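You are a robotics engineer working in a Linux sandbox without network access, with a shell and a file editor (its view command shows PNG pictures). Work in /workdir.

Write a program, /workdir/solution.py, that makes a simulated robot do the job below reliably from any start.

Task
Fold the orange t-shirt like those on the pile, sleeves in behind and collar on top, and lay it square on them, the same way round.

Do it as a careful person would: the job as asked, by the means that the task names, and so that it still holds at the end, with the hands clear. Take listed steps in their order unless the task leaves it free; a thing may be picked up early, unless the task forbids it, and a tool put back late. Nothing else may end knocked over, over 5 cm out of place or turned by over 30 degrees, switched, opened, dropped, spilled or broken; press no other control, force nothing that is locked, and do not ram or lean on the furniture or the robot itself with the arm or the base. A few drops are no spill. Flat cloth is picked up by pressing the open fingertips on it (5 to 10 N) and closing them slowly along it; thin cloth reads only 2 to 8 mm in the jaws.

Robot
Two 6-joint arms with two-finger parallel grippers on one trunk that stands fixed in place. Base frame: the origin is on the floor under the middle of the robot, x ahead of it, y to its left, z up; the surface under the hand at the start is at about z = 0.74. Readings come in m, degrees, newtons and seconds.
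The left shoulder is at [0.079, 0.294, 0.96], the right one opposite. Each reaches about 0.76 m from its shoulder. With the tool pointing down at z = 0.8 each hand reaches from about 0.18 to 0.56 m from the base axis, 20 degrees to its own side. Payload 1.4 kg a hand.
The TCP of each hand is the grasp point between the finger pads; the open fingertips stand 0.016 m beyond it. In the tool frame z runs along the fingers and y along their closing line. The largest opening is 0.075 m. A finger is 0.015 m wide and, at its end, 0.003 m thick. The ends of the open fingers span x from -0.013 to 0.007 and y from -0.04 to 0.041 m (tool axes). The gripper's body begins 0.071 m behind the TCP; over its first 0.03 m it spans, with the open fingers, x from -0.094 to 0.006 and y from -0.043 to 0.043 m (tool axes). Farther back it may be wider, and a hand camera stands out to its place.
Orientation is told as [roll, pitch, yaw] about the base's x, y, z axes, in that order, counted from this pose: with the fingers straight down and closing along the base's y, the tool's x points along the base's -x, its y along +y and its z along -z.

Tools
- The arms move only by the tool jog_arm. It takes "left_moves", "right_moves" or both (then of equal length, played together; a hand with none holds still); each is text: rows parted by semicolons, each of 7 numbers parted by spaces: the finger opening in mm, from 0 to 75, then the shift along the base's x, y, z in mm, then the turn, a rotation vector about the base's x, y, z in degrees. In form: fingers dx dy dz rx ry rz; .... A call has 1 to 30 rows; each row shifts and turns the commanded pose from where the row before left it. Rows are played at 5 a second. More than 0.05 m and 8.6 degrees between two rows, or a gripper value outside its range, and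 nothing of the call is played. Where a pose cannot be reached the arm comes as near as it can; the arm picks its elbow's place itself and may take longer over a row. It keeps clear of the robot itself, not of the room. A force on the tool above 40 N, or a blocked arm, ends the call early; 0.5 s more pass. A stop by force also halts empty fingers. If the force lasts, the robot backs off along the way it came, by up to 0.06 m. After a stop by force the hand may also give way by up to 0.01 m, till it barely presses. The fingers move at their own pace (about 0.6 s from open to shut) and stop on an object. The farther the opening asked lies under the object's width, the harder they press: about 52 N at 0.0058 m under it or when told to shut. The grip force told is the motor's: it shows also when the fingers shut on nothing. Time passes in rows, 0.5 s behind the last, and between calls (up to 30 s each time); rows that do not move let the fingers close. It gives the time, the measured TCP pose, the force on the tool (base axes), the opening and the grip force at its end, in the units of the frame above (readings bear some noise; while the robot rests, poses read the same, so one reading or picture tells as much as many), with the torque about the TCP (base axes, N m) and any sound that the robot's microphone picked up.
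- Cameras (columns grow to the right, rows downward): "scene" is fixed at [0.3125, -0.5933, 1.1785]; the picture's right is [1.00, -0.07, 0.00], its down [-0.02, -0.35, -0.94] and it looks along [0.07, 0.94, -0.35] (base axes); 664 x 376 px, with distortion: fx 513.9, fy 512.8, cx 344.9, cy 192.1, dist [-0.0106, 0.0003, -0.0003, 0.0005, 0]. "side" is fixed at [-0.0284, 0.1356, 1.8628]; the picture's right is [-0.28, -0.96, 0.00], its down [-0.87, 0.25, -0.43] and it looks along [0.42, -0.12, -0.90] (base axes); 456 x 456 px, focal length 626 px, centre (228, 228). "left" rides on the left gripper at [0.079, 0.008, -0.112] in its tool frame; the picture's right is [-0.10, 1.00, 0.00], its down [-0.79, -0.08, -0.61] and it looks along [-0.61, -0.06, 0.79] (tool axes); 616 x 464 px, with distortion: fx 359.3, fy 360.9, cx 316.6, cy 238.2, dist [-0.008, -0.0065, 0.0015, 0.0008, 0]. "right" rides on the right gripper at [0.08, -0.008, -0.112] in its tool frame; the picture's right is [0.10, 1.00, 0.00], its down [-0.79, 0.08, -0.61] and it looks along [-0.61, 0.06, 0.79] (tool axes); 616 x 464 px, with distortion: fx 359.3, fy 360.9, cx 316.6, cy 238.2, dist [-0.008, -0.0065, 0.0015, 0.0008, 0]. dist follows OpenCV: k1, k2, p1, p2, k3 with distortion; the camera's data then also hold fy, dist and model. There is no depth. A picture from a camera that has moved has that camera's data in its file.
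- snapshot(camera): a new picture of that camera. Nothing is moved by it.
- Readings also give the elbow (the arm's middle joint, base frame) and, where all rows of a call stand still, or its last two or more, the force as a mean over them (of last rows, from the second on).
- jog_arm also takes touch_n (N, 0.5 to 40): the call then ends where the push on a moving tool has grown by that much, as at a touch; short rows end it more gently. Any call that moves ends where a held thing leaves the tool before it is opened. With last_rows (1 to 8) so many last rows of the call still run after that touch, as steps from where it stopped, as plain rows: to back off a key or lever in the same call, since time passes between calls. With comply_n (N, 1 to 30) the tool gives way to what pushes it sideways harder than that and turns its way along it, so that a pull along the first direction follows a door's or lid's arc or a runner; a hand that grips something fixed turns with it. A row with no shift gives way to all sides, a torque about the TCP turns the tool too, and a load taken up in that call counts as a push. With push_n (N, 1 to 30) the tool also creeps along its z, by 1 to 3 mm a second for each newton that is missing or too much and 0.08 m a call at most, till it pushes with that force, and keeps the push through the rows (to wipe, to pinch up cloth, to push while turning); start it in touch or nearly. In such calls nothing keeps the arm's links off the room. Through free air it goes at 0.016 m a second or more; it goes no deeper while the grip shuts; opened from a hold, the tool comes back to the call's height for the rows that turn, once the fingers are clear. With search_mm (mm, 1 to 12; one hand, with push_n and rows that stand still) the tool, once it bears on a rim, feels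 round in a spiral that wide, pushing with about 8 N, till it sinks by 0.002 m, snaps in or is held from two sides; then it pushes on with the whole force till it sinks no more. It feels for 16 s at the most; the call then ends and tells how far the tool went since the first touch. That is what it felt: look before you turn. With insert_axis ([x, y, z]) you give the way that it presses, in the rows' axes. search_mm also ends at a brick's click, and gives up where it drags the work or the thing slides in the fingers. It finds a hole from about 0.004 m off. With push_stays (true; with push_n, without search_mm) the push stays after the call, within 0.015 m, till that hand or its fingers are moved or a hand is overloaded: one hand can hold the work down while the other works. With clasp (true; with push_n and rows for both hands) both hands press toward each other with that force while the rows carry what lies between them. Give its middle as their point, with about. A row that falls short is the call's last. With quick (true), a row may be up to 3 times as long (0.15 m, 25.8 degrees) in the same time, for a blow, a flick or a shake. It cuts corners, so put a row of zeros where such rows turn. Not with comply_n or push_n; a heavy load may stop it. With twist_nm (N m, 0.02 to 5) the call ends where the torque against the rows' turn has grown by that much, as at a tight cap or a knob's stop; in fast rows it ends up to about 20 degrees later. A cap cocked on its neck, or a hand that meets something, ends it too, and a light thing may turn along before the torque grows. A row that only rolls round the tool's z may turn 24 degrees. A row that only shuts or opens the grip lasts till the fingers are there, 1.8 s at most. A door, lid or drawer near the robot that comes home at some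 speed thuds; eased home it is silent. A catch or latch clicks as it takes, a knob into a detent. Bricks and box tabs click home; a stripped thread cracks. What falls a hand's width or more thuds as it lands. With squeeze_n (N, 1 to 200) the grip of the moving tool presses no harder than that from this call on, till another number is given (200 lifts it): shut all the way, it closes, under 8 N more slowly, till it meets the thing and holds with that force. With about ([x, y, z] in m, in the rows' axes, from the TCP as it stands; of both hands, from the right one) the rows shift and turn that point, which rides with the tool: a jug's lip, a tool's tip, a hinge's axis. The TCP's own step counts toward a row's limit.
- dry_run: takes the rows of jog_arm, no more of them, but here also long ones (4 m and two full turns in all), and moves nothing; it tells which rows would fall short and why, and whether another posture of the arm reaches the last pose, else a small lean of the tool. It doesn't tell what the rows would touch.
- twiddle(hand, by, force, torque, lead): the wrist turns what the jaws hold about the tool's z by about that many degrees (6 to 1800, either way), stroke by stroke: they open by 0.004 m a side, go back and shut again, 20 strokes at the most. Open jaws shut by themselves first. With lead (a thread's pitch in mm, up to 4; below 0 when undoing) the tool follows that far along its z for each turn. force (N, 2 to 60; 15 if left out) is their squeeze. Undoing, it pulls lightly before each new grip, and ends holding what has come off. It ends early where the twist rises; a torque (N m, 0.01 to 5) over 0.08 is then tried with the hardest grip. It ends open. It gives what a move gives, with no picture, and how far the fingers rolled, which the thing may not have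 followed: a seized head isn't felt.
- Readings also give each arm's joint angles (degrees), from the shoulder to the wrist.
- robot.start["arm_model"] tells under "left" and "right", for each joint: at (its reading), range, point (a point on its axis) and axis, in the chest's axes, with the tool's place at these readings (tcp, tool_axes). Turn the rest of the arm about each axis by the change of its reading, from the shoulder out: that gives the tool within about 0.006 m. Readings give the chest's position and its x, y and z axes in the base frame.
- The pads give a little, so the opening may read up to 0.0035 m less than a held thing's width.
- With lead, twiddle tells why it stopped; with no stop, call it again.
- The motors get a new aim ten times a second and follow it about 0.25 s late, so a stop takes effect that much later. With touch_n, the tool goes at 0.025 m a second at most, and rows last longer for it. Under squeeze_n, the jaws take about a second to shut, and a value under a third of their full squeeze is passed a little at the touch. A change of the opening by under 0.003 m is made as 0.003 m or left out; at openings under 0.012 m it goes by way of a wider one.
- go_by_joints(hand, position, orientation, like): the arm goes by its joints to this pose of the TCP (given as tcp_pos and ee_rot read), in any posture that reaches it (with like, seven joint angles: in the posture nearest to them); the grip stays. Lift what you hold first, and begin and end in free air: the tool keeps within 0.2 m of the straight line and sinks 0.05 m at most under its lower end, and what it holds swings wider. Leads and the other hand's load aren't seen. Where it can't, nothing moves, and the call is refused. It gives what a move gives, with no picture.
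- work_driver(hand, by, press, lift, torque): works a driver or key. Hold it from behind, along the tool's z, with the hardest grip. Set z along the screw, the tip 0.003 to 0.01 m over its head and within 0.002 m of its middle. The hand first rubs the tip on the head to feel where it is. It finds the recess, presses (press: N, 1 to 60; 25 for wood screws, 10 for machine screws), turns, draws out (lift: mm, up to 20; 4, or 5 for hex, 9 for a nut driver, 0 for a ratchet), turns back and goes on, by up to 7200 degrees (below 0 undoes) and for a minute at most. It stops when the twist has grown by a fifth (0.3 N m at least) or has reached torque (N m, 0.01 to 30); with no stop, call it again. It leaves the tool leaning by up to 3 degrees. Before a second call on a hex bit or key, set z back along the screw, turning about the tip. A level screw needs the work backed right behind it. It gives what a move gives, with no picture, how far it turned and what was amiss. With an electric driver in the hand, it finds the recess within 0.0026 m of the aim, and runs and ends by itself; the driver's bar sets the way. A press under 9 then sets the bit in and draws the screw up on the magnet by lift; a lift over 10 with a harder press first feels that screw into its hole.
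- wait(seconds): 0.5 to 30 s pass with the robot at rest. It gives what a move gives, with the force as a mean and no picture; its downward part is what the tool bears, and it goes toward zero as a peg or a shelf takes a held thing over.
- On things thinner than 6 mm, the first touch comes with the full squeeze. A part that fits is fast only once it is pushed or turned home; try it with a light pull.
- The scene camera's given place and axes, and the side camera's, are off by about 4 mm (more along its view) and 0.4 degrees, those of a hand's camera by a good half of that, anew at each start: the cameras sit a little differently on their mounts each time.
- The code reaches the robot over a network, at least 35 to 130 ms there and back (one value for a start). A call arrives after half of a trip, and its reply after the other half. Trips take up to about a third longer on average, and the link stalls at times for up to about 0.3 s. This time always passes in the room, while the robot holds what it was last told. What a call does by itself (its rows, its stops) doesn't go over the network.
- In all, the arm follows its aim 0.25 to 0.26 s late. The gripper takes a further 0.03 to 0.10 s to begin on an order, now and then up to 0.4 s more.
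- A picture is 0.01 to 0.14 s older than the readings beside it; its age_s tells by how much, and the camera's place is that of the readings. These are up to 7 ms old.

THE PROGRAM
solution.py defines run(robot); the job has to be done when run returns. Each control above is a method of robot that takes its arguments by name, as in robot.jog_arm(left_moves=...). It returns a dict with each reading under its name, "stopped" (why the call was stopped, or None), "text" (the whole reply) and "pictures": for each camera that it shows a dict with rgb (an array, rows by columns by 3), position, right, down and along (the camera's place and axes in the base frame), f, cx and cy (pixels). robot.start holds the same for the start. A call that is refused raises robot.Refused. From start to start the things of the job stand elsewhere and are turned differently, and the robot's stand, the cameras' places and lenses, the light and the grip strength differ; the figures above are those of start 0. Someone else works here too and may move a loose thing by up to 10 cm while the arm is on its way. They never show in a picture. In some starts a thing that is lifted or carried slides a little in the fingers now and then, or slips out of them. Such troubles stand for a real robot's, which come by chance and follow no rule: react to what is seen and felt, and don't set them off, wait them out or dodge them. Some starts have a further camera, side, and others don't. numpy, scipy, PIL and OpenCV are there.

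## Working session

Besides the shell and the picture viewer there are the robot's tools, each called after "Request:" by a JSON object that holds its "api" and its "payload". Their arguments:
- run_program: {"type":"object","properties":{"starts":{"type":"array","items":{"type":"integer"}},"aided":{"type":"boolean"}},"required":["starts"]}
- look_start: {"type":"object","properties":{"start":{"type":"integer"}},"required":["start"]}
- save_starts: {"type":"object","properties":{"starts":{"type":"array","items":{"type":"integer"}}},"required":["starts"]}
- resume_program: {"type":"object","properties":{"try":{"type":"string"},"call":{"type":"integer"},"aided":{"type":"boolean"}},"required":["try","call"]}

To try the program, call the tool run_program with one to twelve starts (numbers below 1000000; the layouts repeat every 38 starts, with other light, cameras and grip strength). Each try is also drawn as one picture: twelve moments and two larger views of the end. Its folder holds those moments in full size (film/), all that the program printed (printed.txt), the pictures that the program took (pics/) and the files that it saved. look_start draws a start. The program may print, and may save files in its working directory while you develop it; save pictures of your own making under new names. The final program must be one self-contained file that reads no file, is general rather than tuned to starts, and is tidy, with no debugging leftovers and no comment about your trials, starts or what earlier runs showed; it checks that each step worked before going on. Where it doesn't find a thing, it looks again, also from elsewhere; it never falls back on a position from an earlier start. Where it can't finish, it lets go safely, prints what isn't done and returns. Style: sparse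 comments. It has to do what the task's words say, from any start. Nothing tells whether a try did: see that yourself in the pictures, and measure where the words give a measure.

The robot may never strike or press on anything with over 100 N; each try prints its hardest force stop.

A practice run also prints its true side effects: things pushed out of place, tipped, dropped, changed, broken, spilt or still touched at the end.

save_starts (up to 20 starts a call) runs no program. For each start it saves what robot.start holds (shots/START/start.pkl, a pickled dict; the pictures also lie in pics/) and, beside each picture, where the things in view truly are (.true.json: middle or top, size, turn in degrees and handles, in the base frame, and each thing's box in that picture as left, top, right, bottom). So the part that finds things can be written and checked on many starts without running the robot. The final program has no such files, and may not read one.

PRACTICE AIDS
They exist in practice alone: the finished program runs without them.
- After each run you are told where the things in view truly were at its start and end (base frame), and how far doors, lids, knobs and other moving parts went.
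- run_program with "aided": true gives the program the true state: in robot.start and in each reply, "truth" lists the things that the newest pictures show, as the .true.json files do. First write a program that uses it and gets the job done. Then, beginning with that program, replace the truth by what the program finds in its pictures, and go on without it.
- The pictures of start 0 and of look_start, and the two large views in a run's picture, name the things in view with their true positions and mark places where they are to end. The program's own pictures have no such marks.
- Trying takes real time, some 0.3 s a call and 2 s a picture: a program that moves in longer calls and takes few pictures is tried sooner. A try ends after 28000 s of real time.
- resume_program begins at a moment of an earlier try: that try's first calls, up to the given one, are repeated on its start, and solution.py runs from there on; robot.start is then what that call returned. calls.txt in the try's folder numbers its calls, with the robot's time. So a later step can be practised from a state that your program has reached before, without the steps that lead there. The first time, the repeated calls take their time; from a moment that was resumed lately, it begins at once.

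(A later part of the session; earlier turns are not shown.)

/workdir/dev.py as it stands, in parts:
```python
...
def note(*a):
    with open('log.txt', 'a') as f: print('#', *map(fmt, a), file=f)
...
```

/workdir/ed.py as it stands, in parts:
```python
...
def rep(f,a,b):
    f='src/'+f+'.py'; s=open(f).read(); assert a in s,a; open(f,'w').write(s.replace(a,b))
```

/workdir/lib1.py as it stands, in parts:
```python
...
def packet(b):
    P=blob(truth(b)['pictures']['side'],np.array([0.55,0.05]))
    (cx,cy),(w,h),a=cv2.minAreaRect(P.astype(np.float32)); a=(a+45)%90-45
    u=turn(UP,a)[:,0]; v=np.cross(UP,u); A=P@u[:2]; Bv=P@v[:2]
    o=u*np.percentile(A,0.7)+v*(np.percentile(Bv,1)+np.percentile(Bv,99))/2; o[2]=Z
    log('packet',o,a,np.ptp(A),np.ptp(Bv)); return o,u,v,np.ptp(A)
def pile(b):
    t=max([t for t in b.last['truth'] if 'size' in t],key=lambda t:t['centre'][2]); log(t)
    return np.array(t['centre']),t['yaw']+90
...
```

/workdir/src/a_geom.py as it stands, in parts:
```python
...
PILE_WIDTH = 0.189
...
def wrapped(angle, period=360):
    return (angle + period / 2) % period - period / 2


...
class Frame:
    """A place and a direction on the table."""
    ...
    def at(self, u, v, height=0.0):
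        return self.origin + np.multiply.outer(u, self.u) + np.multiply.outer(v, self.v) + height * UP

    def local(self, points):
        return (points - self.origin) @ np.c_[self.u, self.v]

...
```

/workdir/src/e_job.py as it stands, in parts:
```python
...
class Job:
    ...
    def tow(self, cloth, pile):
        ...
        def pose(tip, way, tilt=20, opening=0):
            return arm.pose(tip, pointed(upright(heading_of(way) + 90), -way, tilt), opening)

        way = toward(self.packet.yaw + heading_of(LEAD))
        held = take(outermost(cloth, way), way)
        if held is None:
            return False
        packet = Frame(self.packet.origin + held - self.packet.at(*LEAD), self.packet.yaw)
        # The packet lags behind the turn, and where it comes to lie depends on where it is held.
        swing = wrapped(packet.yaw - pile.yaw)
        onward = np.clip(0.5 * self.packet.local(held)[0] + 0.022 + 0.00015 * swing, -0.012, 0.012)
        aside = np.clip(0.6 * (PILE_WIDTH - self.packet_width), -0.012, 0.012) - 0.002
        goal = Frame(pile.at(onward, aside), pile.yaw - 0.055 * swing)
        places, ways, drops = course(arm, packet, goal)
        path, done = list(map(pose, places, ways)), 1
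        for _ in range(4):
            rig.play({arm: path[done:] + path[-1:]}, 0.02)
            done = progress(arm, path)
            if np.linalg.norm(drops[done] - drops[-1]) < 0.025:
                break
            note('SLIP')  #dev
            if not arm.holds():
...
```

```bash
cd /workdir && cat src/c_arm.py src/d_moves.py; cat build.py; cat v8.py
```

```text
class Arm:
    """An arm's readings, the pose that it was last told, and what it can reach."""

    def __init__(self, name, side, start):
        self.name, self.side = name, side
        self.skew, self.doubt = np.zeros(3), 3.0
        model, chest = start['arm_model'][name], np.array(start['chest position'])
        points, axes, roll = model['point'] + chest, np.array(model['tool_axes']).T, np.array(model['axis'][6])
        wrist = points[6] + roll * ((points[5] - points[6]) @ roll)
        tip = model['tcp'] + chest + axes @ FINGERTIPS
        self.base = raised(points[0], 0)
        self.shoulder = np.array([np.linalg.norm(flat(points[1] - points[0])), points[1, 2]])
        self.links = np.linalg.norm([points[3] - points[1], points[4] - points[3], wrist - points[4]], axis=1)
        self.to_wrist = axes.T @ (wrist - tip)
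        zero = np.r_[np.array(model['at'])[[1, 3, 4]] - self.joints(tip, axes)[0][:3], 90, 0]
        self.ranges = np.array(model['range'])[[1, 3, 4, 5, 6]] - zero[:, None]
        self.read(start)
        self.assume(Pose(self.tip, self.axes, self.width))

    def read(self, reading):
        self.axes = Rotation.from_euler('xyz', reading[f'{self.name}_ee_rot'], degrees=True).as_matrix() @ FINGERS_DOWN
        self.tip = reading[f'{self.name}_tcp_pos'] + self.axes @ FINGERTIPS
        self.tip += self.drift(self.tip, self.axes)
        self.width = reading[f'{self.name}_width']

    def drift(self, tip, axes):
        """How far the true fingertips lie from their reading, which is right only for an upright hand."""
        return np.radians(self.skew[0]) * WRIST_LEVER * np.cross(toward(self.bearing(tip) + 90), axes[:, 2] + UP)

    def holds(self, least=0.0007):
        return least < self.width < 0.016

    def hinges(self):
        across = unit(np.cross(UP, self.tip - self.base))
        return np.array([across, unit(np.cross(across, self.axes[:, 2])), self.axes[:, 2]])

    def radius(self, point):
        return np.linalg.norm(flat(point - self.base), axis=-1)

    def bearing(self, point):
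        return heading_of(point - self.base)

    def joints(self, tip, axes):
        """The five outer joints' angles for a pose, and how much the arm could still stretch."""
        wrist, fingers = tip + axes @ self.to_wrist, axes[:, 2]
        outward = unit(flat(wrist - self.base))
        across = np.cross(UP, outward)
        link = unit(fingers - across * (fingers @ across))
        knuckle = wrist - self.links[2] * link
        span = np.array([(knuckle - self.base) @ outward, knuckle[2]]) - self.shoulder
        upper, fore, length = *self.links[:2], np.linalg.norm(span)
        lift = np.arctan2(*span) - np.arccos(np.clip((upper**2 + length**2 - fore**2) / (2 * upper * length), -1, 1))
        elbow = np.arccos(np.clip((length**2 - upper**2 - fore**2) / (2 * upper * fore), -1, 1))
        pitch = np.arctan2(link @ outward, link[2]) % (2 * np.pi) - lift - elbow
        level = np.cross(np.cross(link, across), fingers)
        level *= np.sign(level @ across)
        roll = np.arctan2(np.cross(level, axes[:, 1]) @ fingers, level @ axes[:, 1])
        return np.degrees([lift, elbow, pitch, np.arcsin(fingers @ across), roll]), upper + fore - length

    def reaches(self, tip, axes):
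        angles, stretch = self.joints(tip - self.drift(tip, axes), axes)
        free = np.abs(angles - self.ranges.mean(1)) < np.ptp(self.ranges, axis=1) / 2 - 4
        return stretch > 0.017 and free.all() and max(tip[2] - TABLE, 0) + axes[2] @ CAMERA > 0.028

    def pose(self, tip, axes, opening, about=None):
        """A pose within reach: leaned outward (about an axis, if that will do), and drawn nearer if need be."""
        outward = toward(self.bearing(tip))
        level = np.cross(outward, UP)
        for short in np.arange(0, 0.2, 0.004):
            for axis in ([] if about is None or short else [about * np.copysign(1, about @ level)]) + [level]:
                for angle in np.arange(0, 56, 1.5):
                    pose = Pose(tip - short * outward, turn(axis, angle) @ axes, opening)
                    if self.reaches(pose.tip, pose.axes):
                        if short: note('SHORT', self.name, tip, short)  #dev
                        return pose
        note('UNREACHABLE', self.name, tip)  #dev
        return Pose(tip, axes, opening)

    def sink(self, point, force):
        """How far under a surface the fingertips have to be sent to press with a force."""
        return np.clip(0.02 * force * self.radius(point) ** 2, 0.006, 0.0032 * force)

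    def assume(self, pose):
        self.aim, self.command = pose, pose.tip - pose.axes @ FINGERTIPS - self.drift(pose.tip, pose.axes)

    def row(self, pose):
        last, swing = self.command, Rotation.from_matrix(pose.axes @ self.aim.axes.T).as_rotvec(degrees=True)
        self.assume(pose)
        values = [np.clip(pose.opening * 1000, 0, 75), *(self.command - last) * 1000, *swing]
        return ' '.join(f'{value:.3f}' for value in values)


def between(first, second, share):
    return Pose(first.tip + (second.tip - first.tip) * share, blend(first.axes, second.axes, share),
                first.opening + (second.opening - first.opening) * share)


def rows_between(first, second, step):
    angle = np.degrees(Rotation.from_matrix(second.axes @ first.axes.T).magnitude())
    return max(1, int(np.ceil(max(np.linalg.norm(second.tip - first.tip) / step, angle / 8))))


class Rig:
    """Both arms and the cameras."""

    def __init__(self, robot):
        self.robot = robot
        self.arms = self.right, self.left = Arm('right', -1, robot.start), Arm('left', 1, robot.start)
        self.fixed_cameras = [name for name in robot.start['pictures'] if name not in ('left', 'right')]

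    def play(self, paths, step=0.045):
        """Lead arms through lists of poses, in step. False if the robot stopped short."""
        rows = {arm: [arm.aim] for arm in paths}
        for poses in zip(*paths.values()):
            count = max(rows_between(rows[arm][-1], pose, step) for arm, pose in zip(paths, poses))
            for arm, pose in zip(paths, poses):
                rows[arm] += [between(rows[arm][-1], pose, share) for share in shares(count)]
        for first in range(1, max(map(len, rows.values())), 30):
            reply = self.robot.jog_arm(**{f'{arm.name}_moves': '; '.join(map(arm.row, rows[arm][first:first + 30]))
                                          for arm in paths})
            for arm in self.arms:
                arm.read(reply)
            trace(self, paths, reply)  #dev
            if reply['stopped']:
                for arm in paths:
                    arm.assume(Pose(arm.tip, arm.axes, arm.aim.opening))
                return False
            # A row that falls short ends the call, and the command stays that far short of it.
            missed = re.findall(r'(left|right) hand out of reach.*?row (\d+).*?short by ([\d.]+) m', reply['text'])
            if missed:
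                row, short = first + int(missed[0][1]) - 1, {name: float(length) for name, _, length in missed}
                for arm in paths:
                    before, target = rows[arm][row - 1:row + 1]
                    share = short.get(arm.name, 0) / max(np.linalg.norm(target.tip - before.tip), 1e-3)
                    arm.assume(between(target, before, min(share, 1)))
                note('AIM', missed)  #dev
                return False
        return True

    def go(self, poses, step=0.045):
        return self.play({arm: [pose, pose] for arm, pose in poses.items()}, step)

    def travel(self, poses, height=0.09):
        """Go to poses through free air, at a height at least, and never turning the wrist the long way."""
        paths = {}
        for arm, pose in poses.items():
            start, end = (p._replace(tip=raised(p.tip, max(p.tip[2] - TABLE, height))) for p in (arm.aim, pose))
            middle = between(start, end, 0.5)
            if rows_between(start, end, 1) > 12:
                middle = middle._replace(axes=upright(arm.bearing(middle.tip)))
            start, middle, end = (arm.pose(*p) for p in (start, middle, end))
            paths[arm] = [start, middle, end, pose]
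        if not (self.play(paths) or self.go(poses)):
            raise Trouble('an arm could not get where it had to go')

    def settle(self, tips, tolerance=0.002):
        """Work the fingertips to their places, in x and y, against the joints' friction."""
        for gain in (1, 0.8, 0.6, 0.5):
            errors = {arm: flat(tip - arm.tip) for arm, tip in tips.items()}
            poses = {arm: [arm.aim._replace(tip=arm.aim.tip + gain * error.clip(-0.02, 0.02))]
                     for arm, error in errors.items() if np.linalg.norm(error) > tolerance}
            if not poses or not self.play(poses, 0.012):
                break

    def look(self, arm):
        reply = self.robot.snapshot(camera=arm.name)
        keep(arm, reply)  #dev
        return View(reply['pictures'][arm.name], arm)

    def look_round(self):
        return [View(self.robot.snapshot(camera=name)['pictures'][name]) for name in self.fixed_cameras]

    def park(self, *arms):
        self.travel({arm: arm.pose(np.array([0.32, arm.side * 0.36, TABLE + 0.19]), upright(-arm.side * 30), 0)
                     for arm in arms})

    def make_room(self, arm):
        self.park(self.left if arm is self.right else self.right)

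    def survey(self, middle):
        """Both hands' views of the table round a point, from its left and its right."""
        self.travel({arm: arm.pose(raised(middle, 0.19) + arm.side * np.array([0.05, 0.22, 0]), upright(-arm.side * 82), 0)
                     for arm in self.arms})
        return [self.look(arm) for arm in self.arms]

    def overlook(self, point, heading, height):
        """The right hand's view from above a point."""
        self.travel({self.right: self.right.pose(raised(point, height), upright(heading), 0.075)}, 0.12)
        return self.look(self.right)


def across(arm, point, out):
    """Upright tool axes that close along a direction, with the wrist turned least."""
    bearing = arm.bearing(point)
    return upright(bearing + wrapped(heading_of(out) + 90 - bearing, 180))


def pinch(rig, arm, edge, out, grip, pile, axes=None, inset=np.zeros(3)):
    """Pinch up the cloth at a corner: one finger pins it, the other lands beside it and sweeps the edge up.

    Gives the point held, or None if the corner isn't there or can't be got hold of.
    A corner that lies on the pile has no outline to look for.
    """
    axes = across(arm, edge, out) if axes is None else axes
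    sought = unit(out - unit(inset)) if inset.any() else out
    level = edge[2] - TABLE
    for tilt, deeper, firm in ((0, 0, 0.0017), (-3, 0.003, 0.0013), (3, 0.006, 0.001)):
        span = grip.depth + deeper + grip.gap
        to_middle = inset + out * (grip.gap - span / 2)
        sink, spare = arm.sink(edge + to_middle, 7), 0.006 * toward(arm.bearing(edge))

        def hover():
            low = arm.pose(edge + to_middle + spare - sink * UP, pointed(axes, -out, grip.tilt + tilt), 0, out)
            tip, leaned, _ = arm.pose(raised(low.tip, level + 0.05), low.axes, 0, out)
            return Pose(tip - spare, leaned, span / np.linalg.norm(flat(leaned[:, 1])))

        rig.travel({arm: hover()}, level + 0.05)
        if level < 0.01:
            seen = rig.look(arm).corner(edge, sought, grip.thickness, pile)
            note('corner', arm.name, edge, seen)  #dev
            if seen is None:
                return None
            edge = seen
        middle, leaned, opening = hover()
        rise = abs(leaned[2, 1]) * opening / 2
        rig.go({arm: Pose(raised(middle, level + grip.thickness + 0.007 + rise), leaned, opening)}, 0.02)
        rig.settle({arm: middle})
        # Leaning fingers would jam if they were sent straight down.
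        pressed = raised(arm.aim.tip - 0.5 * sink * leaned[:, 2], level - sink)
        rig.go({arm: Pose(pressed + UP * rise, leaned, opening)}, 0.005)
        peek(rig, arm)  #dev
        closing = np.r_[np.arange(opening - 0.004, 0.011, -0.004) / opening, 0, 0, 0, 0]
        rig.play({arm: [Pose(pressed - out * span / 2 * (1 - share) + UP * rise * share, leaned, opening * share)
                        for share in closing]})
        if arm.holds(firm):
            held = raised(middle - out * span / 2, level)
            rig.play({arm: [Pose(held, leaned, 0)]})
            return held
        note('MISS')  #dev
        rig.play({arm: [arm.aim._replace(opening=opening), Pose(raised(pressed, level + 0.02), leaned, opening)]})
    return None


def let_go(rig, *arms):
    rig.play({arm: [arm.aim._replace(opening=0.024)] * 3 for arm in arms})
    rig.go({arm: arm.pose(arm.aim.tip + UP * 0.06, arm.aim.axes, 0.024) for arm in arms}, 0.02)


def ease_off(rig, *arms):
    """Take the load off pressing hands, so that they drag nothing along, and lift them."""
    rig.play({arm: [arm.aim._replace(tip=arm.tip), arm.pose(arm.tip + UP * 0.06, arm.aim.axes, arm.aim.opening)]
              for arm in arms}, 0.02)


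def progress(arm, path):
    return np.argmin([np.linalg.norm(pose.tip - arm.tip) for pose in path])


def carry(rig, paths):
    """Carry pinched cloth. If that fails, a hand that still holds it lays it back, and False is given."""
    rig.play({arm: path + path[-1:] for arm, path in paths.items()})
    if all(arm.holds() and np.linalg.norm(path[-1].tip - arm.tip) < 0.04 for arm, path in paths.items()):
        return True
    note('SLIP')  #dev
    for arm, path in paths.items():
        if arm.holds():
            rig.play({arm: path[progress(arm, path)::-1]})
    let_go(rig, *paths)
    return False


def arc(start, end, rise, count):
    """Points that take cloth over its fold, from the table to a height over their end."""
    apex = 0.38 * np.linalg.norm(end - start)
    return [(share, start + (end - start) * share + UP * (apex * bow(share) + rise * share)) for share in shares(count)]


def press_spots(rig, shirt, goal):
    """Where the hands can slide the shirt from with the least cloth ahead of them or beside them to wrinkle."""
    cloth = np.array(list(product(np.arange(0.01, 0.45, 0.02), np.arange(-0.25, 0.26, 0.02))))
    cloth = cloth[outside(cloth, SHIRT.outline) < 0]
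    motion = shirt.local(goal.at(*cloth.T)) - cloth

    def cost(pair):
        first, run = pair[0], pair[1] - pair[0]
        offset = cloth - first - np.outer(np.clip((cloth - first) @ run / (run @ run), 0, 1), run)
        ahead, beside = (offset * motion).sum(1), (offset * motion[:, ::-1]) @ [1, -1]
        places = [(arm, frame.at(*spot)) for arm, spot in zip(rig.arms, pair) for frame in (shirt, goal)]
        strain = sum(max(0, arm.radius(place) - 0.57, (abs(arm.bearing(place)) - 51) / 100) for arm, place in places)
        return (np.maximum(ahead, 0) + 0.5 * abs(beside)).mean() + 0.1 * strain

    spots = np.array(list(product((0.08, 0.31), (0.04, 0.12))))
    pairs = [(right, left) for right in spots * [1, -1] for left in spots
             if left[1] - right[1] > 0.1 and np.linalg.norm(left - right) > 0.2]
    return dict(zip(rig.arms, min(pairs, key=cost)))


def drag(rig, shirt, goal):
    """Slide the flat shirt under both hands' open fingers, unless it has been moved meanwhile."""
    spots = press_spots(rig, shirt, goal)
    note('spots', list(spots.values()))  #dev

    def pose(arm, share, height=None):
        spin = (goal.yaw - shirt.yaw) * share
        frame = Frame(shirt.at(0.2, 0) * (1 - share) + goal.at(0.2, 0) * share, shirt.yaw + spin)
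        tip = frame.at(*((spots[arm] - [0.2, 0]) * (1 + 0.03 * share)))
        axes = upright(np.clip(arm.bearing(shirt.at(*spots[arm])), -25, 25) + spin)
        return arm.pose(raised(tip, -arm.sink(tip, 7) if height is None else height), axes, 0.07, axes[:, 1])

    rig.travel({arm: pose(arm, 0, 0.06) for arm in rig.arms})
    seen, quality = match([rig.look(arm) for arm in rig.arms], SHIRT, shirt)
    note('hover', quality, seen.gap(shirt))  #dev
    if quality < 0.6 or seen.gap(shirt)[0] > 0.03:
        return
    rig.go({arm: pose(arm, 0, 0.018) for arm in rig.arms}, 0.03)
    rig.play({arm: [pose(arm, 0)] for arm in rig.arms}, 0.005)
    ends = {arm: arm.tip + pose(arm, 1).tip - arm.aim.tip for arm in rig.arms}
    if rig.play({arm: [pose(arm, share) for share in (*shares(4), 1)] for arm in rig.arms}, 0.012):
        rig.settle(ends, 0.006)
    ease_off(rig, *rig.arms)


def shove(rig, arm, start, goal, force, spin=0):
    """Slide folded cloth under one hand's open fingers, and spin it on the way."""
    def pose(share, height):
        axes = upright(arm.bearing(goal) + spin * (share - 0.5))
        return arm.pose(start + (goal - start) * share + UP * height, axes, 0.075, axes[:, 1])

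    count = int(max(np.linalg.norm(goal - start) / 0.012, abs(spin) / 5)) + 1
    sink = arm.sink((start + goal) / 2, force)
    rig.make_room(arm)
    rig.travel({arm: pose(0, 0.08)})
    rig.go({arm: pose(0, 0.03)}, 0.03)
    end = arm.tip + goal - start
    rig.play({arm: [pose(0, -sink)]}, 0.005)
    if rig.play({arm: [pose(share, -sink) for share in (*shares(count), 1)]}):
        rig.settle({arm: end}, 0.005)
    note('shove', goal - start, end - arm.tip)  #dev
    ease_off(rig, arm)


import sys,glob,re
src=''.join(open(f).read() for f in sorted(glob.glob('src/*.py')))
a=dict(x.split('=',1) for x in sys.argv[1:] if '=' in x)
if 'final' in sys.argv:
    src=''.join(l for l in src.splitlines(True) if not l.rstrip().endswith('#dev')).rstrip()+'\n'
else:
    res=None
    if 'resume' in a:
        d,st=a['resume'].split(':'); res=[s for s in map(eval,open(glob.glob(f'runs/{d}')[0]+'/state.txt')) if s['stage']==int(st)][0]; print('resume call',res['call'])
    src+=[l for l in open('base.py') if l.startswith('MODEL')][0]+f"\nRESUME={res}\nUNTIL={a.get('until',5)}\n"+open('dev.py').read()+a.get('extra','').replace(';;','\n')+'\n'
open('solution.py','w').write(src); compile(src,'solution.py','exec')
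from lk import *
import re,itertools
from scipy.optimize import least_squares
np.set_printoptions(precision=2,suppress=True,linewidth=200)
num=lambda s:np.array(re.findall(r'-?\d+\.?\d*',s),float)
D=[]
for d in dirs(sys.argv[1]):
    A=open(d+'/log.txt').read().splitlines(); L=[l[2:] for l in A if l.startswith('#')]
    E=[l for l in L if l.startswith('edges')]
    if not E: continue
    g={}; exec(open(d+'/solution.py').read().split('import pickle, traceback')[0],g); F=g['Frame']; LEAD=g['LEAD']
    t=num(E[0][E[0].index('TRUE'):]); c,C,pile=t[:2],t[2:10].reshape(4,2),t[10:]
    near=np.degrees(np.arctan2(C[0,0]-C[1,0],C[1,1]-C[0,1])); side=np.degrees(np.arctan2(*(C[2]+C[3]-C[0]-C[1])[::-1]))
    pk=num([l for l in L if l.startswith('packet')][-1]); cl=num([l for l in L if l.startswith('close')][-1])
    h=raised(num([l for l in A if ' pinch take ' in l][-1].split('[')[1])[:3],0); f=F(np.r_[pk[:2],0],pk[2]); P=F(np.r_[cl[:2],0],cl[2]); W=pk[4]; run=int(d[5:8])
    packet=F(f.origin+h-f.at(*LEAD),f.yaw); sw=wrapped(f.yaw-P.yaw); lu=f.local(h)[0]
    if run<47: goal=P
    elif run==47: goal=F(P.at(-0.007,-0.002-0.6*np.clip(W-0.189,-.02,.02)),P.yaw)
    elif run==48: goal=F(P.at(np.clip(0.5*lu+0.022+0.00015*sw,-.012,.012),np.clip(0.6*(0.189-W),-.012,.012)-0.002),P.yaw-0.055*sw)
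    else: gl=num([l for l in L if l.startswith('goal')][-1]); goal=F(np.r_[gl[:2],0],gl[2])
    class Ar:
        def radius(s,p): return np.linalg.norm(p[...,:2]-[0.06,-0.3],axis=-1)
    places,ways,drops=g['course'](Ar(),packet,goal)
    hd=np.degrees(np.unwrap(np.arctan2(ways[:,1],ways[:,0]))); run_=np.r_[0,np.cumsum(np.linalg.norm(np.diff(drops,axis=0),axis=1))]
    K=kept(d); n=[int(l.split()[0]) for l in A if ' pinch take ' in l][0]; tr=[t for k in K if k['n']<n for t in k['truth'] or [] if 'own_corners' in t][-1]
    D.append(dict(name=d[5:].replace('_start',':'),y=(near+side)/2,c=c,g=wrapped(goal.yaw-pile[2]),lh=heading_of(f.local(h)),lu=lu*1000,lv=f.local(h)[1]*1000,W=W*1000,L=pk[3]*1000,sw=sw,pyaw=pile[2],px=pile[0]*1000,py=pile[1]*1000,
      late=np.interp(run_[-1]-0.15,run_,hd)-hd[-1],len=run_[-1]*1000,pk=pk[2],places=places,ways=ways,goal=F(np.r_[pile[:2],0],pile[2]).local(goal.at(*LEAD))*1000,w=float([l for l in A if ' pinch take ' in l][-1].split()[-1])*1000,
      tlh=wrapped(heading_of(h-tr['centre'])-pk[2]),reach=np.linalg.norm((h-tr['centre'])[:2])*1000))
pickle.dump(D,open('tmp/D.pkl','wb'))
y=np.array([d['y']-d['g'] for d in D]); print(len(y),'yaw - commanded: mean',y.mean().round(1),'sd',y.std().round(1))
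N='lh lu lv W L sw pyaw px py late len pk w g'.split(); X=np.array([[d[n] for n in N] for d in D]); print(dict(zip(N,X.mean(0).round(0).tolist())))
def best(y):
    for k in (1,2,3):
        r=[]
        for S in itertools.combinations(range(len(N)),k):
            M=np.c_[np.ones(len(y)),X[:,S]-X[:,S].mean(0)]; co=np.linalg.lstsq(M,y,rcond=None)[0]; H=np.diag(M@np.linalg.pinv(M)); r.append((float(((y-M@co)/(1-H)).std().round(2)),[N[s] for s in S],co[1:].round(2).tolist()))
        print(' ',*sorted(r)[:3])
best(y)
for i in (0,1):
    z=np.array([d['c'][i]-d['goal'][i]+(1.5*d['y'] if i==0 else -1.5*d['y']) for d in D]); print('centre minus goal corner, unturned',i,z.mean().round(1),z.std().round(1)); best(z)
if len(sys.argv)>2:
    for d in sorted(D,key=lambda d:d['y']-d['g']): print(d['name'].ljust(9),f"{d['y']-d['g']:5.1f}",*[f'{d[n]:5.0f}' for n in N])
```

```bash
cd /workdir && cp -r src src_048 && python3 v8.py 046,047,048 1 2>&1 | tail -55; cat lk.py | head -40
```

```text
36 yaw - commanded: mean 3.7 sd 3.7
{'lh': -141.0, 'lu': -79.0, 'lv': -65.0, 'W': 188.0, 'L': 214.0, 'sw': 102.0, 'pyaw': 0.0, 'px': 435.0, 'py': -456.0, 'late': 26.0, 'len': 681.0, 'pk': 103.0, 'w': 4.0, 'g': -1.0}
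  (3.47, ['px'], [-0.03]) (3.75, ['W'], [-0.1]) (3.77, ['py'], [0.01])
  (3.4, ['W', 'px'], [-0.11, -0.03]) (3.51, ['px', 'g'], [-0.03, 0.24]) (3.51, ['px', 'py'], [-0.03, 0.01])
  (3.35, ['W', 'px', 'g'], [-0.13, -0.03, 0.33]) (3.39, ['pyaw', 'late', 'len'], [-0.27, -0.54, -0.03]) (3.4, ['W', 'px', 'py'], [-0.12, -0.03, 0.01])
centre minus goal corner, unturned 0 82.5 7.5
  (6.85, ['pk'], [-0.29]) (7.24, ['lh'], [-0.65]) (7.32, ['lu'], [-0.45])
  (6.47, ['pyaw', 'pk'], [-0.2, -0.39]) (6.47, ['sw', 'pyaw'], [-0.4, -0.6]) (6.49, ['sw', 'pk'], [0.2, -0.59])
  (6.3, ['lu', 'sw', 'pyaw'], [-0.31, -0.36, -0.56]) (6.31, ['lu', 'pyaw', 'pk'], [-0.31, -0.19, -0.36]) (6.33, ['lh', 'sw', 'pyaw'], [-0.46, -0.36, -0.54])
centre minus goal corner, unturned 1 82.0 12.8
  (9.21, ['W'], [0.91]) (11.58, ['lv'], [-0.95]) (11.98, ['L'], [-0.81])
  (8.95, ['W', 'w'], [0.85, -2.61]) (9.14, ['W', 'L'], [0.81, -0.31]) (9.21, ['W', 'late'], [0.92, 0.35])
  (8.53, ['W', 'pk', 'w'], [0.77, -0.3, -4.15]) (8.79, ['W', 'late', 'pk'], [0.9, 0.88, -0.36]) (8.88, ['W', 'px', 'pk'], [0.89, 0.07, -0.28])
048:2022   -4.6  -146   -85   -58   181   220   143   -28   480  -455    34   890   114     5    -9
046:4      -2.9  -135   -78   -78   218   202   111     1   450  -441    29   660   112     2    -0
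048:2034   -1.5  -134   -69   -71   185   201   133   -12   416  -551    27   856   122     3    -5
046:32     -1.2  -138   -80   -72   197   209    75    26   429  -522    19   568   102     5     0
046:17     -0.3  -136   -73   -70   205   209    68    27   493  -475    21   577    95     4     0
048:2026    0.3  -143   -88   -66   187   217   108     2   491  -496    31   724   111     4    -5
047:6       0.8  -144   -82   -60   174   221   130   -24   511  -570    30   913   106     4     1
046:28      0.9  -135   -72   -71   204   213   102     2   425  -506    28   669   103     5    -1
047:5       0.9  -143   -81   -60   184   216   129     1   470  -453    28   711   132     4     1
047:7       1.1  -147   -86   -56   176   216    82    15   501  -569    19   710    98     5     1
048:2047    1.1  -143   -78   -57   184   218    88    15   428  -599    20   713   104     6    -4
046:16      1.4  -142   -81   -65   189   215   110     2   415  -418    31   602   114     5     2
046:31      1.6  -139   -76   -65   187   199    74    15   438  -382    26   564    89     5    -0
046:19      2.1  -137   -76   -70   197   220    92     3   398  -341    29   570    96     3     0
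048:2025    2.3  -142   -83   -65   185   221   134   -22   474  -380    36   772   114     2    -5
047:22      2.5  -144   -86   -61   182   219   104     0   506  -468    28   710   106     4     2
046:25      3.3  -142   -85   -66   196   219    72    -2   353  -415    28   563    72     5     2
047:1       4.1  -136   -77   -74   189   206   130   -15   421  -300    34   662   116     4     2
048:2037    4.1  -142   -79   -63   185   211   114   -13   408  -416    25   750   101     4    -6
048:2032    4.5  -134   -72   -74   189   210   124    -3   450  -458    29   752   122     3    -6
047:13      4.7  -148   -96   -59   176   219    91    11   470  -344    28   614   104     3     2
046:26      4.9  -143   -80   -61   189   219    80     7   381  -429    23   579    87     6    -0
046:36      5.0  -141   -82   -68   210   210    89    -2   384  -465    22   649    88     3     1
046:29      5.4  -146   -87   -59   188   228    78    15   468  -444    25   604    94     4     1
048:2024    5.5  -135   -73   -72   178   217    67    24   492  -498    21   614    94     5    -1
047:4       6.0  -143   -80   -60   194   203   104    -1   452  -438    23   702   105     4     2
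047:2       6.1  -140   -71   -60   184   203   110    -5   468  -493    28   725   107     4     2
048:2038    6.3  -146   -85   -57   183   218   127   -19   447  -489    33   810   108     5    -7
048:2028    6.5  -139   -79   -68   190   214    66    24   435  -554    16   631    90     5    -3
047:37      6.6  -134   -75   -77   203   210   106    -9   452  -299    29   634    98     4     2
048:2041    7.1  -146   -86   -57   172   229    88     4   297  -485    25   574    92     4    -4
047:0       8.7  -130   -63   -76   187   205   156   -28   419  -393    31   783   131     4     3
046:21      8.9  -141   -80   -65   177   210    85    -8   333  -470    23   664    78     5     0
047:3       9.5  -144   -77   -56   192   213    95     2   403  -506    21   676    98     4     1
048:2023   10.7  -138   -75   -67   179   215    76    19   421  -480    21   599    96     5    -4
047:15     10.7  -151   -82   -45   178   228   130   -21   377  -415    32   706   109     4    -0
# rectified mosaics of kept hand views:  python3 lk.py RUN cols "selector" "x=,y=,res=,h="
import sys,glob,pickle,json,os
exec(open('src/a_geom.py').read()); exec(open('src/b_vis.py').read())
class A:
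    def __init__(s,k): s.name=k['name']; s.side=1 if s.name=='left' else -1; s.base=np.array([0.06,0.3*s.side,0.74]); s.skew=k['skew']; s.doubt=1; s.tip=k['tip']; s.axes=k['axes']
    def drift(s,tip,axes): return np.radians(s.skew[0])*WRIST_LEVER*np.cross(toward(heading_of(tip-s.base)+90),axes[:,2]+UP)
    def hinges(s):
        n=unit(np.cross(UP,s.tip-s.base)); z=s.axes[:,2]; return np.array([n,unit(np.cross(n,z)),z])
def dirs(a): return sum([sorted(glob.glob(f'runs/{x}' if '_' in x else f'runs/{x}_*'),key=lambda d:int(d.split('start')[1].split('_')[0])) for x in a.split(',')],[])
def kept(d):
    K=pickle.load(open(d+'/kept.pkl','rb')); F=[f for f in sorted(glob.glob(d+'/pics/*.png')) if f[-8:-4] in('left','ight') and '/000_' not in f][-len(K):]
    for k,f in zip(K,F): k['file']=f
    return K
def view(k):
    p=json.load(open(k['file'][:-4]+'.json')); p['rgb']=cv2.imread(k['file'])[...,::-1].copy(); v=View(p,A(k)); v.k=k; return v
def surveys(K): return [(a,b) for a,b in zip(K,K[1:]) if a['name']=='right' and b['name']=='left' and b['n']==a['n']+1 and a['tip'][2]>0.9]
def mosaic(vs,x=(0.72,0.16),y=(0.32,-0.32),res=0.002,h=0.004):
    X,Y=np.meshgrid(np.arange(*x,-res),np.arange(*y,-res),indexing='ij'); P=np.stack([X,Y,X*0+TABLE+h],-1); mid=np.mean([v.pivot[1] for v in vs])
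    w=np.array([np.abs(v.sample(v.label,P))*(2+v.arm.side*np.sign(Y-mid))+0.01*v.sample(v.rgb,P).max(2)/255 for v in vs]).argmax(0)
    return np.take_along_axis(np.array([v.sample(v.rgb,P) for v in vs]),w[None,...,None],0)[0][...,::-1].copy()
def save(ims,cols):
    if os.path.exists('tmp/s.png'): os.remove('tmp/s.png')
    while len(ims)%cols: ims.append(ims[0]*0)
    cv2.imwrite('tmp/s.png',np.vstack([np.hstack(ims[i:i+cols]) for i in range(0,len(ims),cols)]))
def tag(im,t): cv2.putText(im,t,(3,13),0,0.45,(0,110,0),1,cv2.LINE_AA); return im
if __name__=='__main__':
    a=sys.argv[1:]; kw=eval('dict('+(a[3] if len(a)>3 else '')+')'); ims=[]
    for d in dirs(a[0]):
        S=surveys(kept(d))
        for p in eval('S'+a[2]): ims.append(tag(mosaic([view(k) for k in p],**kw),f"{d[14:]} #{p[0]['n']}"))
    save(ims,int(a[1]))
```

```bash
cd /workdir && python3 - <<'E'
from ed import *
rep('src/e_job.py',"""        # The packet lags behind the turn, and where it comes to lie depends on where it is held.
        swing = wrapped(packet.yaw - pile.yaw)
        onward = np.clip(0.5 * self.packet.local(held)[0] + 0.022 + 0.00015 * swing, -0.012, 0.012)
        aside = np.clip(0.6 * (PILE_WIDTH - self.packet_width), -0.012, 0.012) - 0.002
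        goal = Frame(pile.at(onward, aside), pile.yaw - 0.055 * swing)
""","""        # The packet lags behind the turn, and a narrow one has its corner nearer to its middle.
        aside = np.clip(0.8 * (PILE_WIDTH - self.packet_width), -0.012, 0.012) - 0.004
        goal = Frame(pile.at(0.002, aside), pile.yaw - 3.7)
        note('goal', goal)  #dev
""")
E
cat ed.py; cat ev.py; python3 ev.py 047; python3 ev.py 048; ls runs/048_start2022
```

```text
def sub(f,a,b,new):
    f='src/'+f+'.py'; s=open(f).read(); i=s.index(a); j=s.index(b,i) if b else len(s); open(f,'w').write(s[:i]+new+s[j:])
def rep(f,a,b):
    f='src/'+f+'.py'; s=open(f).read(); assert a in s,a; open(f,'w').write(s.replace(a,b))
from lk import *
np.set_printoptions(precision=0,suppress=True,linewidth=200)
R=[]
for d in dirs(sys.argv[1]):
    L=open(d+'/log.txt').read().splitlines(); e=[l for l in L if l.startswith('# END')]
    if not e: print(d,'no end'); continue
    s,p=eval(e[0][6:].replace('} {','},{').replace('} None','},None')); f=Frame(np.array(p['centre']),p['yaw']+90)
    C=f.local(np.array(s['corners']))*1000; C=np.array([C[(C@k).argmax()] for k in ([-1,-1],[-1,1],[1,1],[1,-1])])
    near=np.degrees(np.arctan2(C[0,0]-C[1,0],C[1,1]-C[0,1])); side=np.degrees(np.arctan2(*(C[2]+C[3]-C[0]-C[1])[::-1]))
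    pe=[l for l in L if l.startswith(('# pile','# close'))][-1].split('err')[-1]; c=f.local(np.array(s['centre']))*1000; nk=f.local(np.array(s['neck']))*1000
    ev=[l[2:6] for l in L if l.startswith(('# MISS','# SLIP','# STOP','# UNRE'))]
    print(d[14:].ljust(3),'c',c,'NR',C[0],'NL',C[1],'FL',C[2],'FR',C[3],'neck',nk,'yaw %.0f %.0f'%(near,side),'top %.0f'%((s['top_z']-0.782)*1000),'pe',pe,*set(ev))
    R.append(np.r_[c,C.ravel(),nk,near,side])
print('mean',np.mean(R,0)); print('sd  ',np.std(R,0))
0   c [-26. -10.] NR [-105. -106.] NL [-135.   49.] FL [64. 88.] FR [ 92. -68.] neck [83.  8.] yaw 11 11 top 33 pe  [0.2 4.1 2.9]
1   c [-12.  -0.] NR [-103.  -93.] NL [-116.   76.] FL [86. 93.] FR [ 98. -85.] neck [97. 13.] yaw 4 4 top 32 pe  [ 2.3 -0.4  2. ]
2   c [-12.  -1.] NR [-98. -90.] NL [-120.   68.] FL [87. 89.] FR [ 98. -81.] neck [92.  4.] yaw 8 4 top 36 pe  [  3.8 -12.5   1.5]
3   c [-18.  -4.] NR [-102.  -98.] NL [-124.   57.] FL [ 58. 109.] FR [ 88. -82.] neck [89. 23.] yaw 8 10 top 38 pe  [ 1.2 -6.3  0.7] STOP MISS
4   c [-12.  -2.] NR [-94. -97.] NL [-117.   62.] FL [90. 95.] FR [104. -78.] neck [90. 16.] yaw 8 7 top 37 pe  [10.4 -7.4  1.8]
5   c [-15.  -4.] NR [-108.  -83.] NL [-105.   81.] FL [100.  80.] FR [106. -81.] neck [78.  2.] yaw -1 0 top 34 pe  [ 9.4 10.7  1.2]
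6   c [-1. -7.] NR [-90. -93.] NL [-99.  73.] FL [121.  72.] FR [113. -90.] neck [ 94. -10.] yaw 3 0 top 48 pe  [12.4 -7.4  0.9]
7   c [6. 2.] NR [-91. -79.] NL [-95.  79.] FL [109.  91.] FR [104. -86.] neck [110.   6.] yaw 1 1 top 32 pe  [ 5.6 -1.6  1. ]
13  c [-14.  10.] NR [-102.  -87.] NL [-120.   83.] FL [ 87. 101.] FR [106. -48.] neck [97. 29.] yaw 6 8 top 35 pe  [2.8 1.6 2.4]
15  c [-7. -3.] NR [-87. -95.] NL [-113.   67.] FL [102. 106.] FR [119. -67.] neck [89.  6.] yaw 9 9 top 36 pe  [ 4.2 -8.7 -0.5] MISS
22  c [-7. -1.] NR [-98. -90.] NL [-103.   70.] FL [110.  99.] FR [117. -72.] neck [88.  6.] yaw 2 6 top 38 pe  [ 4.7 -9.1  1.5]
37  c [-8. -1.] NR [ -88. -103.] NL [-107.   80.] FL [98. 86.] FR [ 95. -95.] neck [101.   7.] yaw 6 2 top 35 pe  [ 4.7 -1.8  1.5] STOP MISS
mean [ -11.   -2.  -97.  -93. -113.   70.   93.   92.  103.  -78.   92.    9.    6.    5.]
sd   [ 8.  5.  7.  7. 11. 10. 18. 10.  9. 12.  8. 10.  4.  4.]
2022 c [17. 10.] NR [-94. -61.] NL [-52. 110.] FL [146.  46.] FR [ 106. -104.] neck [104.  11.] yaw -14 -15 top 42 pe  [12.5 -1.2 -1.4]
2023 c [-27.  10.] NR [-113.  -89.] NL [-131.   94.] FL [ 65. 115.] FR [ 82. -61.] neck [86. 10.] yaw 5 7 top 32 pe  [9.  6.2 0.6]
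2024 c [-15.   6.] NR [-107.  -89.] NL [-117.   83.] FL [95. 97.] FR [ 99. -70.] neck [84.  1.] yaw 4 5 top 34 pe  [4.9 1.8 2.4]
2025 c [ 7. -1.] NR [-88. -80.] NL [-85.  81.] FL [135.  61.] FR [113. -96.] neck [100.  10.] yaw -1 -5 top 33 pe  [ 4.6 -5.9  1.9]
2026 c [-4. -7.] NR [-105.  -85.] NL [-93.  84.] FL [117.  65.] FR [  95. -100.] neck [100.  -9.] yaw -4 -5 top 37 pe  [ 4.7 -2.1  1.2]
2028 c [-24.  -5.] NR [-107. -107.] NL [-122.   77.] FL [ 76. 103.] FR [ 93. -78.] neck [81. 14.] yaw 4 8 top 35 pe  [-1.8 -3.1  0.4]
2032 c [2. 3.] NR [-97. -82.] NL [-94.  90.] FL [124.  81.] FR [113. -84.] neck [100.   6.] yaw -1 -2 top 32 pe  [7.7 1.1 1. ]
2034 c [11. -3.] NR [-93. -72.] NL [-78.  86.] FL [130.  59.] FR [ 105. -101.] neck [115.  -4.] yaw -6 -8 top 35 pe  [ 6.2 -2.   1.9]
2037 c [-2.  5.] NR [-99. -84.] NL [-95.  97.] FL [112.  78.] FR [100. -82.] neck [108.   1.] yaw -1 -2 top 34 pe  [ 4.1 -3.4  0.5]
2038 c [-9.  1.] NR [-108.  -79.] NL [-99.  90.] FL [112. 103.] FR [  76. -102.] neck [ 92. -14.] yaw -3 -1 top 35 pe  [ 3.6 -3.6  0.3]
2041 c [-20.  -3.] NR [-113.  -87.] NL [-120.   66.] FL [85. 89.] FR [ 87. -84.] neck [86. -0.] yaw 2 4 top 39 pe  [5.3 6.6 0.8]
2047 c [-1. -2.] NR [-97. -82.] NL [-95.  86.] FL [ 92. 102.] FR [ 97. -92.] neck [107.   5.] yaw -1 1 top 34 pe  [4.6 1.3 1. ]
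mean [  -6.    1. -102.  -83.  -98.   87.  108.   83.   97.  -88.   97.    3.   -1.   -1.]
sd   [13.  5.  8. 10. 21. 10. 24. 21. 11. 13. 11.  8.  5.  6.]
calls.txt
film
film.png
kept.pkl
log.txt
pics
printed.txt
solution.py
state.txtTraceback (most recent call last):
  File "<stdin>", line 2, in <module>
  File "/workdir/ed.py", line 4, in rep
    f='src/'+f+'.py'; s=open(f).read(); assert a in s,a; open(f,'w').write(s.replace(a,b))
                        ~~~~^^^
FileNotFoundError: [Errno 2] No such file or directory: 'src/src/e_job.py.py'
```

```bash
cd /workdir && python3 - <<'E'
from ed import *
rep('e_job',"""        # The packet lags behind the turn, and where it comes to lie depends on where it is held.
        swing = wrapped(packet.yaw - pile.yaw)
        onward = np.clip(0.5 * self.packet.local(held)[0] + 0.022 + 0.00015 * swing, -0.012, 0.012)
        aside = np.clip(0.6 * (PILE_WIDTH - self.packet_width), -0.012, 0.012) - 0.002
        goal = Frame(pile.at(onward, aside), pile.yaw - 0.055 * swing)
""","""        # The packet lags behind the turn, and a narrow one has its corner nearer to its middle.
        aside = np.clip(0.8 * (PILE_WIDTH - self.packet_width), -0.012, 0.012) - 0.004
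        goal = Frame(pile.at(0.002, aside), pile.yaw - 3.7)
        note('goal', goal)  #dev
""")
E
python3 build.py; cat dev.py; grep END runs/048_start2022/log.txt; ls shots | head -50 | tr '\n' ' '; cat shots/0/*/*scene*.true.json 2>/dev/null | head -c 2500
```

```text
import pickle, traceback
KEPT, LAST = [], {}
def fmt(x):
    if isinstance(x, Frame): return f'<{x.origin[0]:.3f} {x.origin[1]:.3f} {x.yaw:.1f}>'
    if isinstance(x, (list, tuple, np.ndarray)): return '[' + ' '.join(fmt(v) for v in x) + ']'
    if isinstance(x, (float, np.floating)): return f'{x:.3f}'
    return str(x)
def note(*a):
    with open('log.txt', 'a') as f: print('#', *map(fmt, a), file=f)
def trace(rig, paths, r):
    with open('log.txt', 'a') as f:
        import sys
        who = [sys._getframe(i).f_code.co_name for i in (2, 3)]
        for arm in paths:
            print(LAST['n'], r['time_s'], *who, arm.name[0], fmt(arm.aim.tip), 'err', ((arm.tip - arm.aim.tip) * 1000).round().astype(int), np.round(r[arm.name + '_ee_rot']).astype(int), 'F', np.round(r[arm.name + '_contact_force']).astype(int), 'w', arm.width, file=f)
        bad = [k + str(v) for k, v in r.items() if 'out of reach' in k]
        if bad or r['stopped']: print('# STOP', bad, r['stopped'], file=f)
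def keep(arm, r):
    KEPT.append(dict(n=LAST['n'], name=arm.name, tip=arm.tip, axes=arm.axes, skew=arm.skew, truth=r.get('truth')))
    for t in r.get('truth') or []:
        if 'own_corners' in t: LAST['shirt'] = t
    p = [t for t in r.get('truth') or [] if 'size' in t and 'own_corners' not in t]
    if p: LAST['pile'] = max(p, key=lambda t: t['centre'][2])
def peek(rig, arm): rig.look(arm)
def error(f, what):
    t = LAST.get('pile' if what == 'pile' else 'shirt')
    if not t: return ''
    if what == 'pile': T = Frame(np.array(t['centre']), t['yaw'] + 90)
    else:
        c = np.array(t['own_corners']); o = (c[0] + c[1]) / 2
        T = Frame(o, heading_of(t['neck'] - o)) if what == 'shirt' else Frame(np.array(t['centre']), heading_of(np.array(t['neck']) - t['centre']))
    return 'err ' + str(np.r_[T.local(f.origin) * 1000, wrapped(f.yaw - T.yaw)].round(1))
def stacked():
    s, p = LAST.get('shirt'), LAST.get('pile')
    if not s or not p: return ''
    f = Frame(np.array(p['centre']), p['yaw'] + 90); C = f.local(np.array(s['corners'])) * 1000
    C = np.array([C[(C @ k).argmax()] for k in ([-1, -1], [-1, 1], [1, 1], [1, -1])])
    return 'TRUE c ' + fmt((f.local(np.array(s['centre'])) * 1000).astype(int)) + ' NR NL FL FR ' + fmt(C.astype(int)) + ' pile ' + fmt(f)
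def staged(job, steps):
    if RESUME:
        for k, v in RESUME['job'].items():
            setattr(job, k, Frame(np.array(v[1]), v[2]) if isinstance(v, list) and v[0] == 'F' else Shape(np.array(v[1]), v[2]) if isinstance(v, list) else v)
        for arm, s in zip(job.rig.arms, RESUME['skew']): arm.skew, arm.doubt = np.array(s), 1.0
    def wrap(i, f):
        def g():
            f()
            st = {k: ['F', v.origin.round(4).tolist(), float(v.yaw)] if isinstance(v, Frame) else ['S', v.outline.round(4).tolist(), v.heights] if isinstance(v, Shape) else None if v is None else float(v) for k, v in vars(job).items() if k != 'rig'}
            with open('state.txt', 'a') as o: print(dict(stage=i + 1, call=LAST['n'], job=st, skew=[a.skew.round(2).tolist() for a in job.rig.arms]), file=o)
            note('STAGE', i + 1, 'call', LAST['n'], {k: v for k, v in LAST.get('shirt', {}).items() if k != 'name'})
        return g
    return [(wrap(i, f), n) for i, (f, n) in enumerate(steps)][RESUME['stage'] if RESUME else 0:UNTIL]
def inspect(job):
    if UNTIL < 5 or not job.pile: return
    rig, p = job.rig, job.pile
    rig.overlook(p.at(-0.07, 0), p.yaw, 0.21)
    for s in (-1, 1):
        rig.travel({rig.right: rig.right.pose(p.at(-0.04, s * 0.11, 0.17), upright(np.clip(p.yaw - s * 65, rig.right.bearing(p.origin) - 75, rig.right.bearing(p.origin) + 75)), 0.075)}, 0.14); rig.look(rig.right)
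    note('END', LAST.get('shirt'), LAST.get('pile'))
class Counted:
    def __init__(s, r):
        s.r, s.Refused, s.start = r, r.Refused, dict(r.start)
        s.start.setdefault('arm_model', MODEL); s.start.setdefault('pictures', {})
        if RESUME: s.start['pictures'] = dict(scene=0)
        LAST['n'] = RESUME['call'] if RESUME else 0
    def __getattr__(s, k):
        def call(**kw):
            LAST['n'] += 1; return getattr(s.r, k)(**kw)
        return call
main = run
def run(robot):
    try: main(Counted(robot))
    except Exception as e:
        note(traceback.format_exc()); print('ERR', repr(e)[:200])
    pickle.dump(KEPT, open('kept.pkl', 'wb'))
# END {'name': 'orange t-shirt', 'centre': [0.5, -0.454, 0.793], 'corners': [[0.368, -0.465, 0.802], [0.525, -0.597, 0.79], [0.631, -0.483, 0.77], [0.486, -0.334, 0.792]], 'top_z': 0.824, 'own_corners': [[0.579, -0.525, 0.788], [0.563, -0.541, 0.792], [0.529, -0.45, 0.792], [0.501, -0.488, 0.793]], 'lies_open': 0.29, 'neck': [0.577, -0.494, 0.798]} {'name': 'folded orange t-shirt', 'centre': [0.48, -0.455, 0.771], 'size': [0.189, 0.229, 0.021], 'yaw': -118.0, 'tilt': 0, 'foot_top_z': [0.761, 0.782]}
0 1 10 1000 1001 1002 1003 11 12 126 13 14 15 16 164 17 18 19 2 20 202 21 22 23 24 25 26 27 28 29 3 30 31 32 33 34 35 36 37 38 39 4 40 41 5 50 50000 50001 50002 50003 {"time_s": 0.0, "things": [{"name": "orange t-shirt", "centre": [0.538, 0.072, 0.742], "corners": [[0.289, 0.211, 0.742], [0.327, -0.12, 0.742], [0.68, -0.166, 0.743], [0.624, 0.335, 0.743]], "top_z": 0.748, "own_corners": [[0.327, -0.12, 0.742], [0.289, 0.211, 0.742], [0.624, 0.335, 0.743], [0.68, -0.166, 0.743]], "lies_open": 1.0, "neck": [0.74, 0.094, 0.742], "box": [295, 231, 635, 390]}, {"name": "folded orange t-shirt", "centre": [0.42, -0.393, 0.771],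 "size": [0.189, 0.229, 0.021], "yaw": -118.0, "tilt": 0, "foot_top_z": [0.761, 0.782]}, {"name": "folded orange t-shirt", "centre": [0.428, -0.39, 0.75], "size": [0.189, 0.229, 0.021], "yaw": -120.0, "tilt": 0, "foot_top_z": [0.738, 0.762]}]}
```

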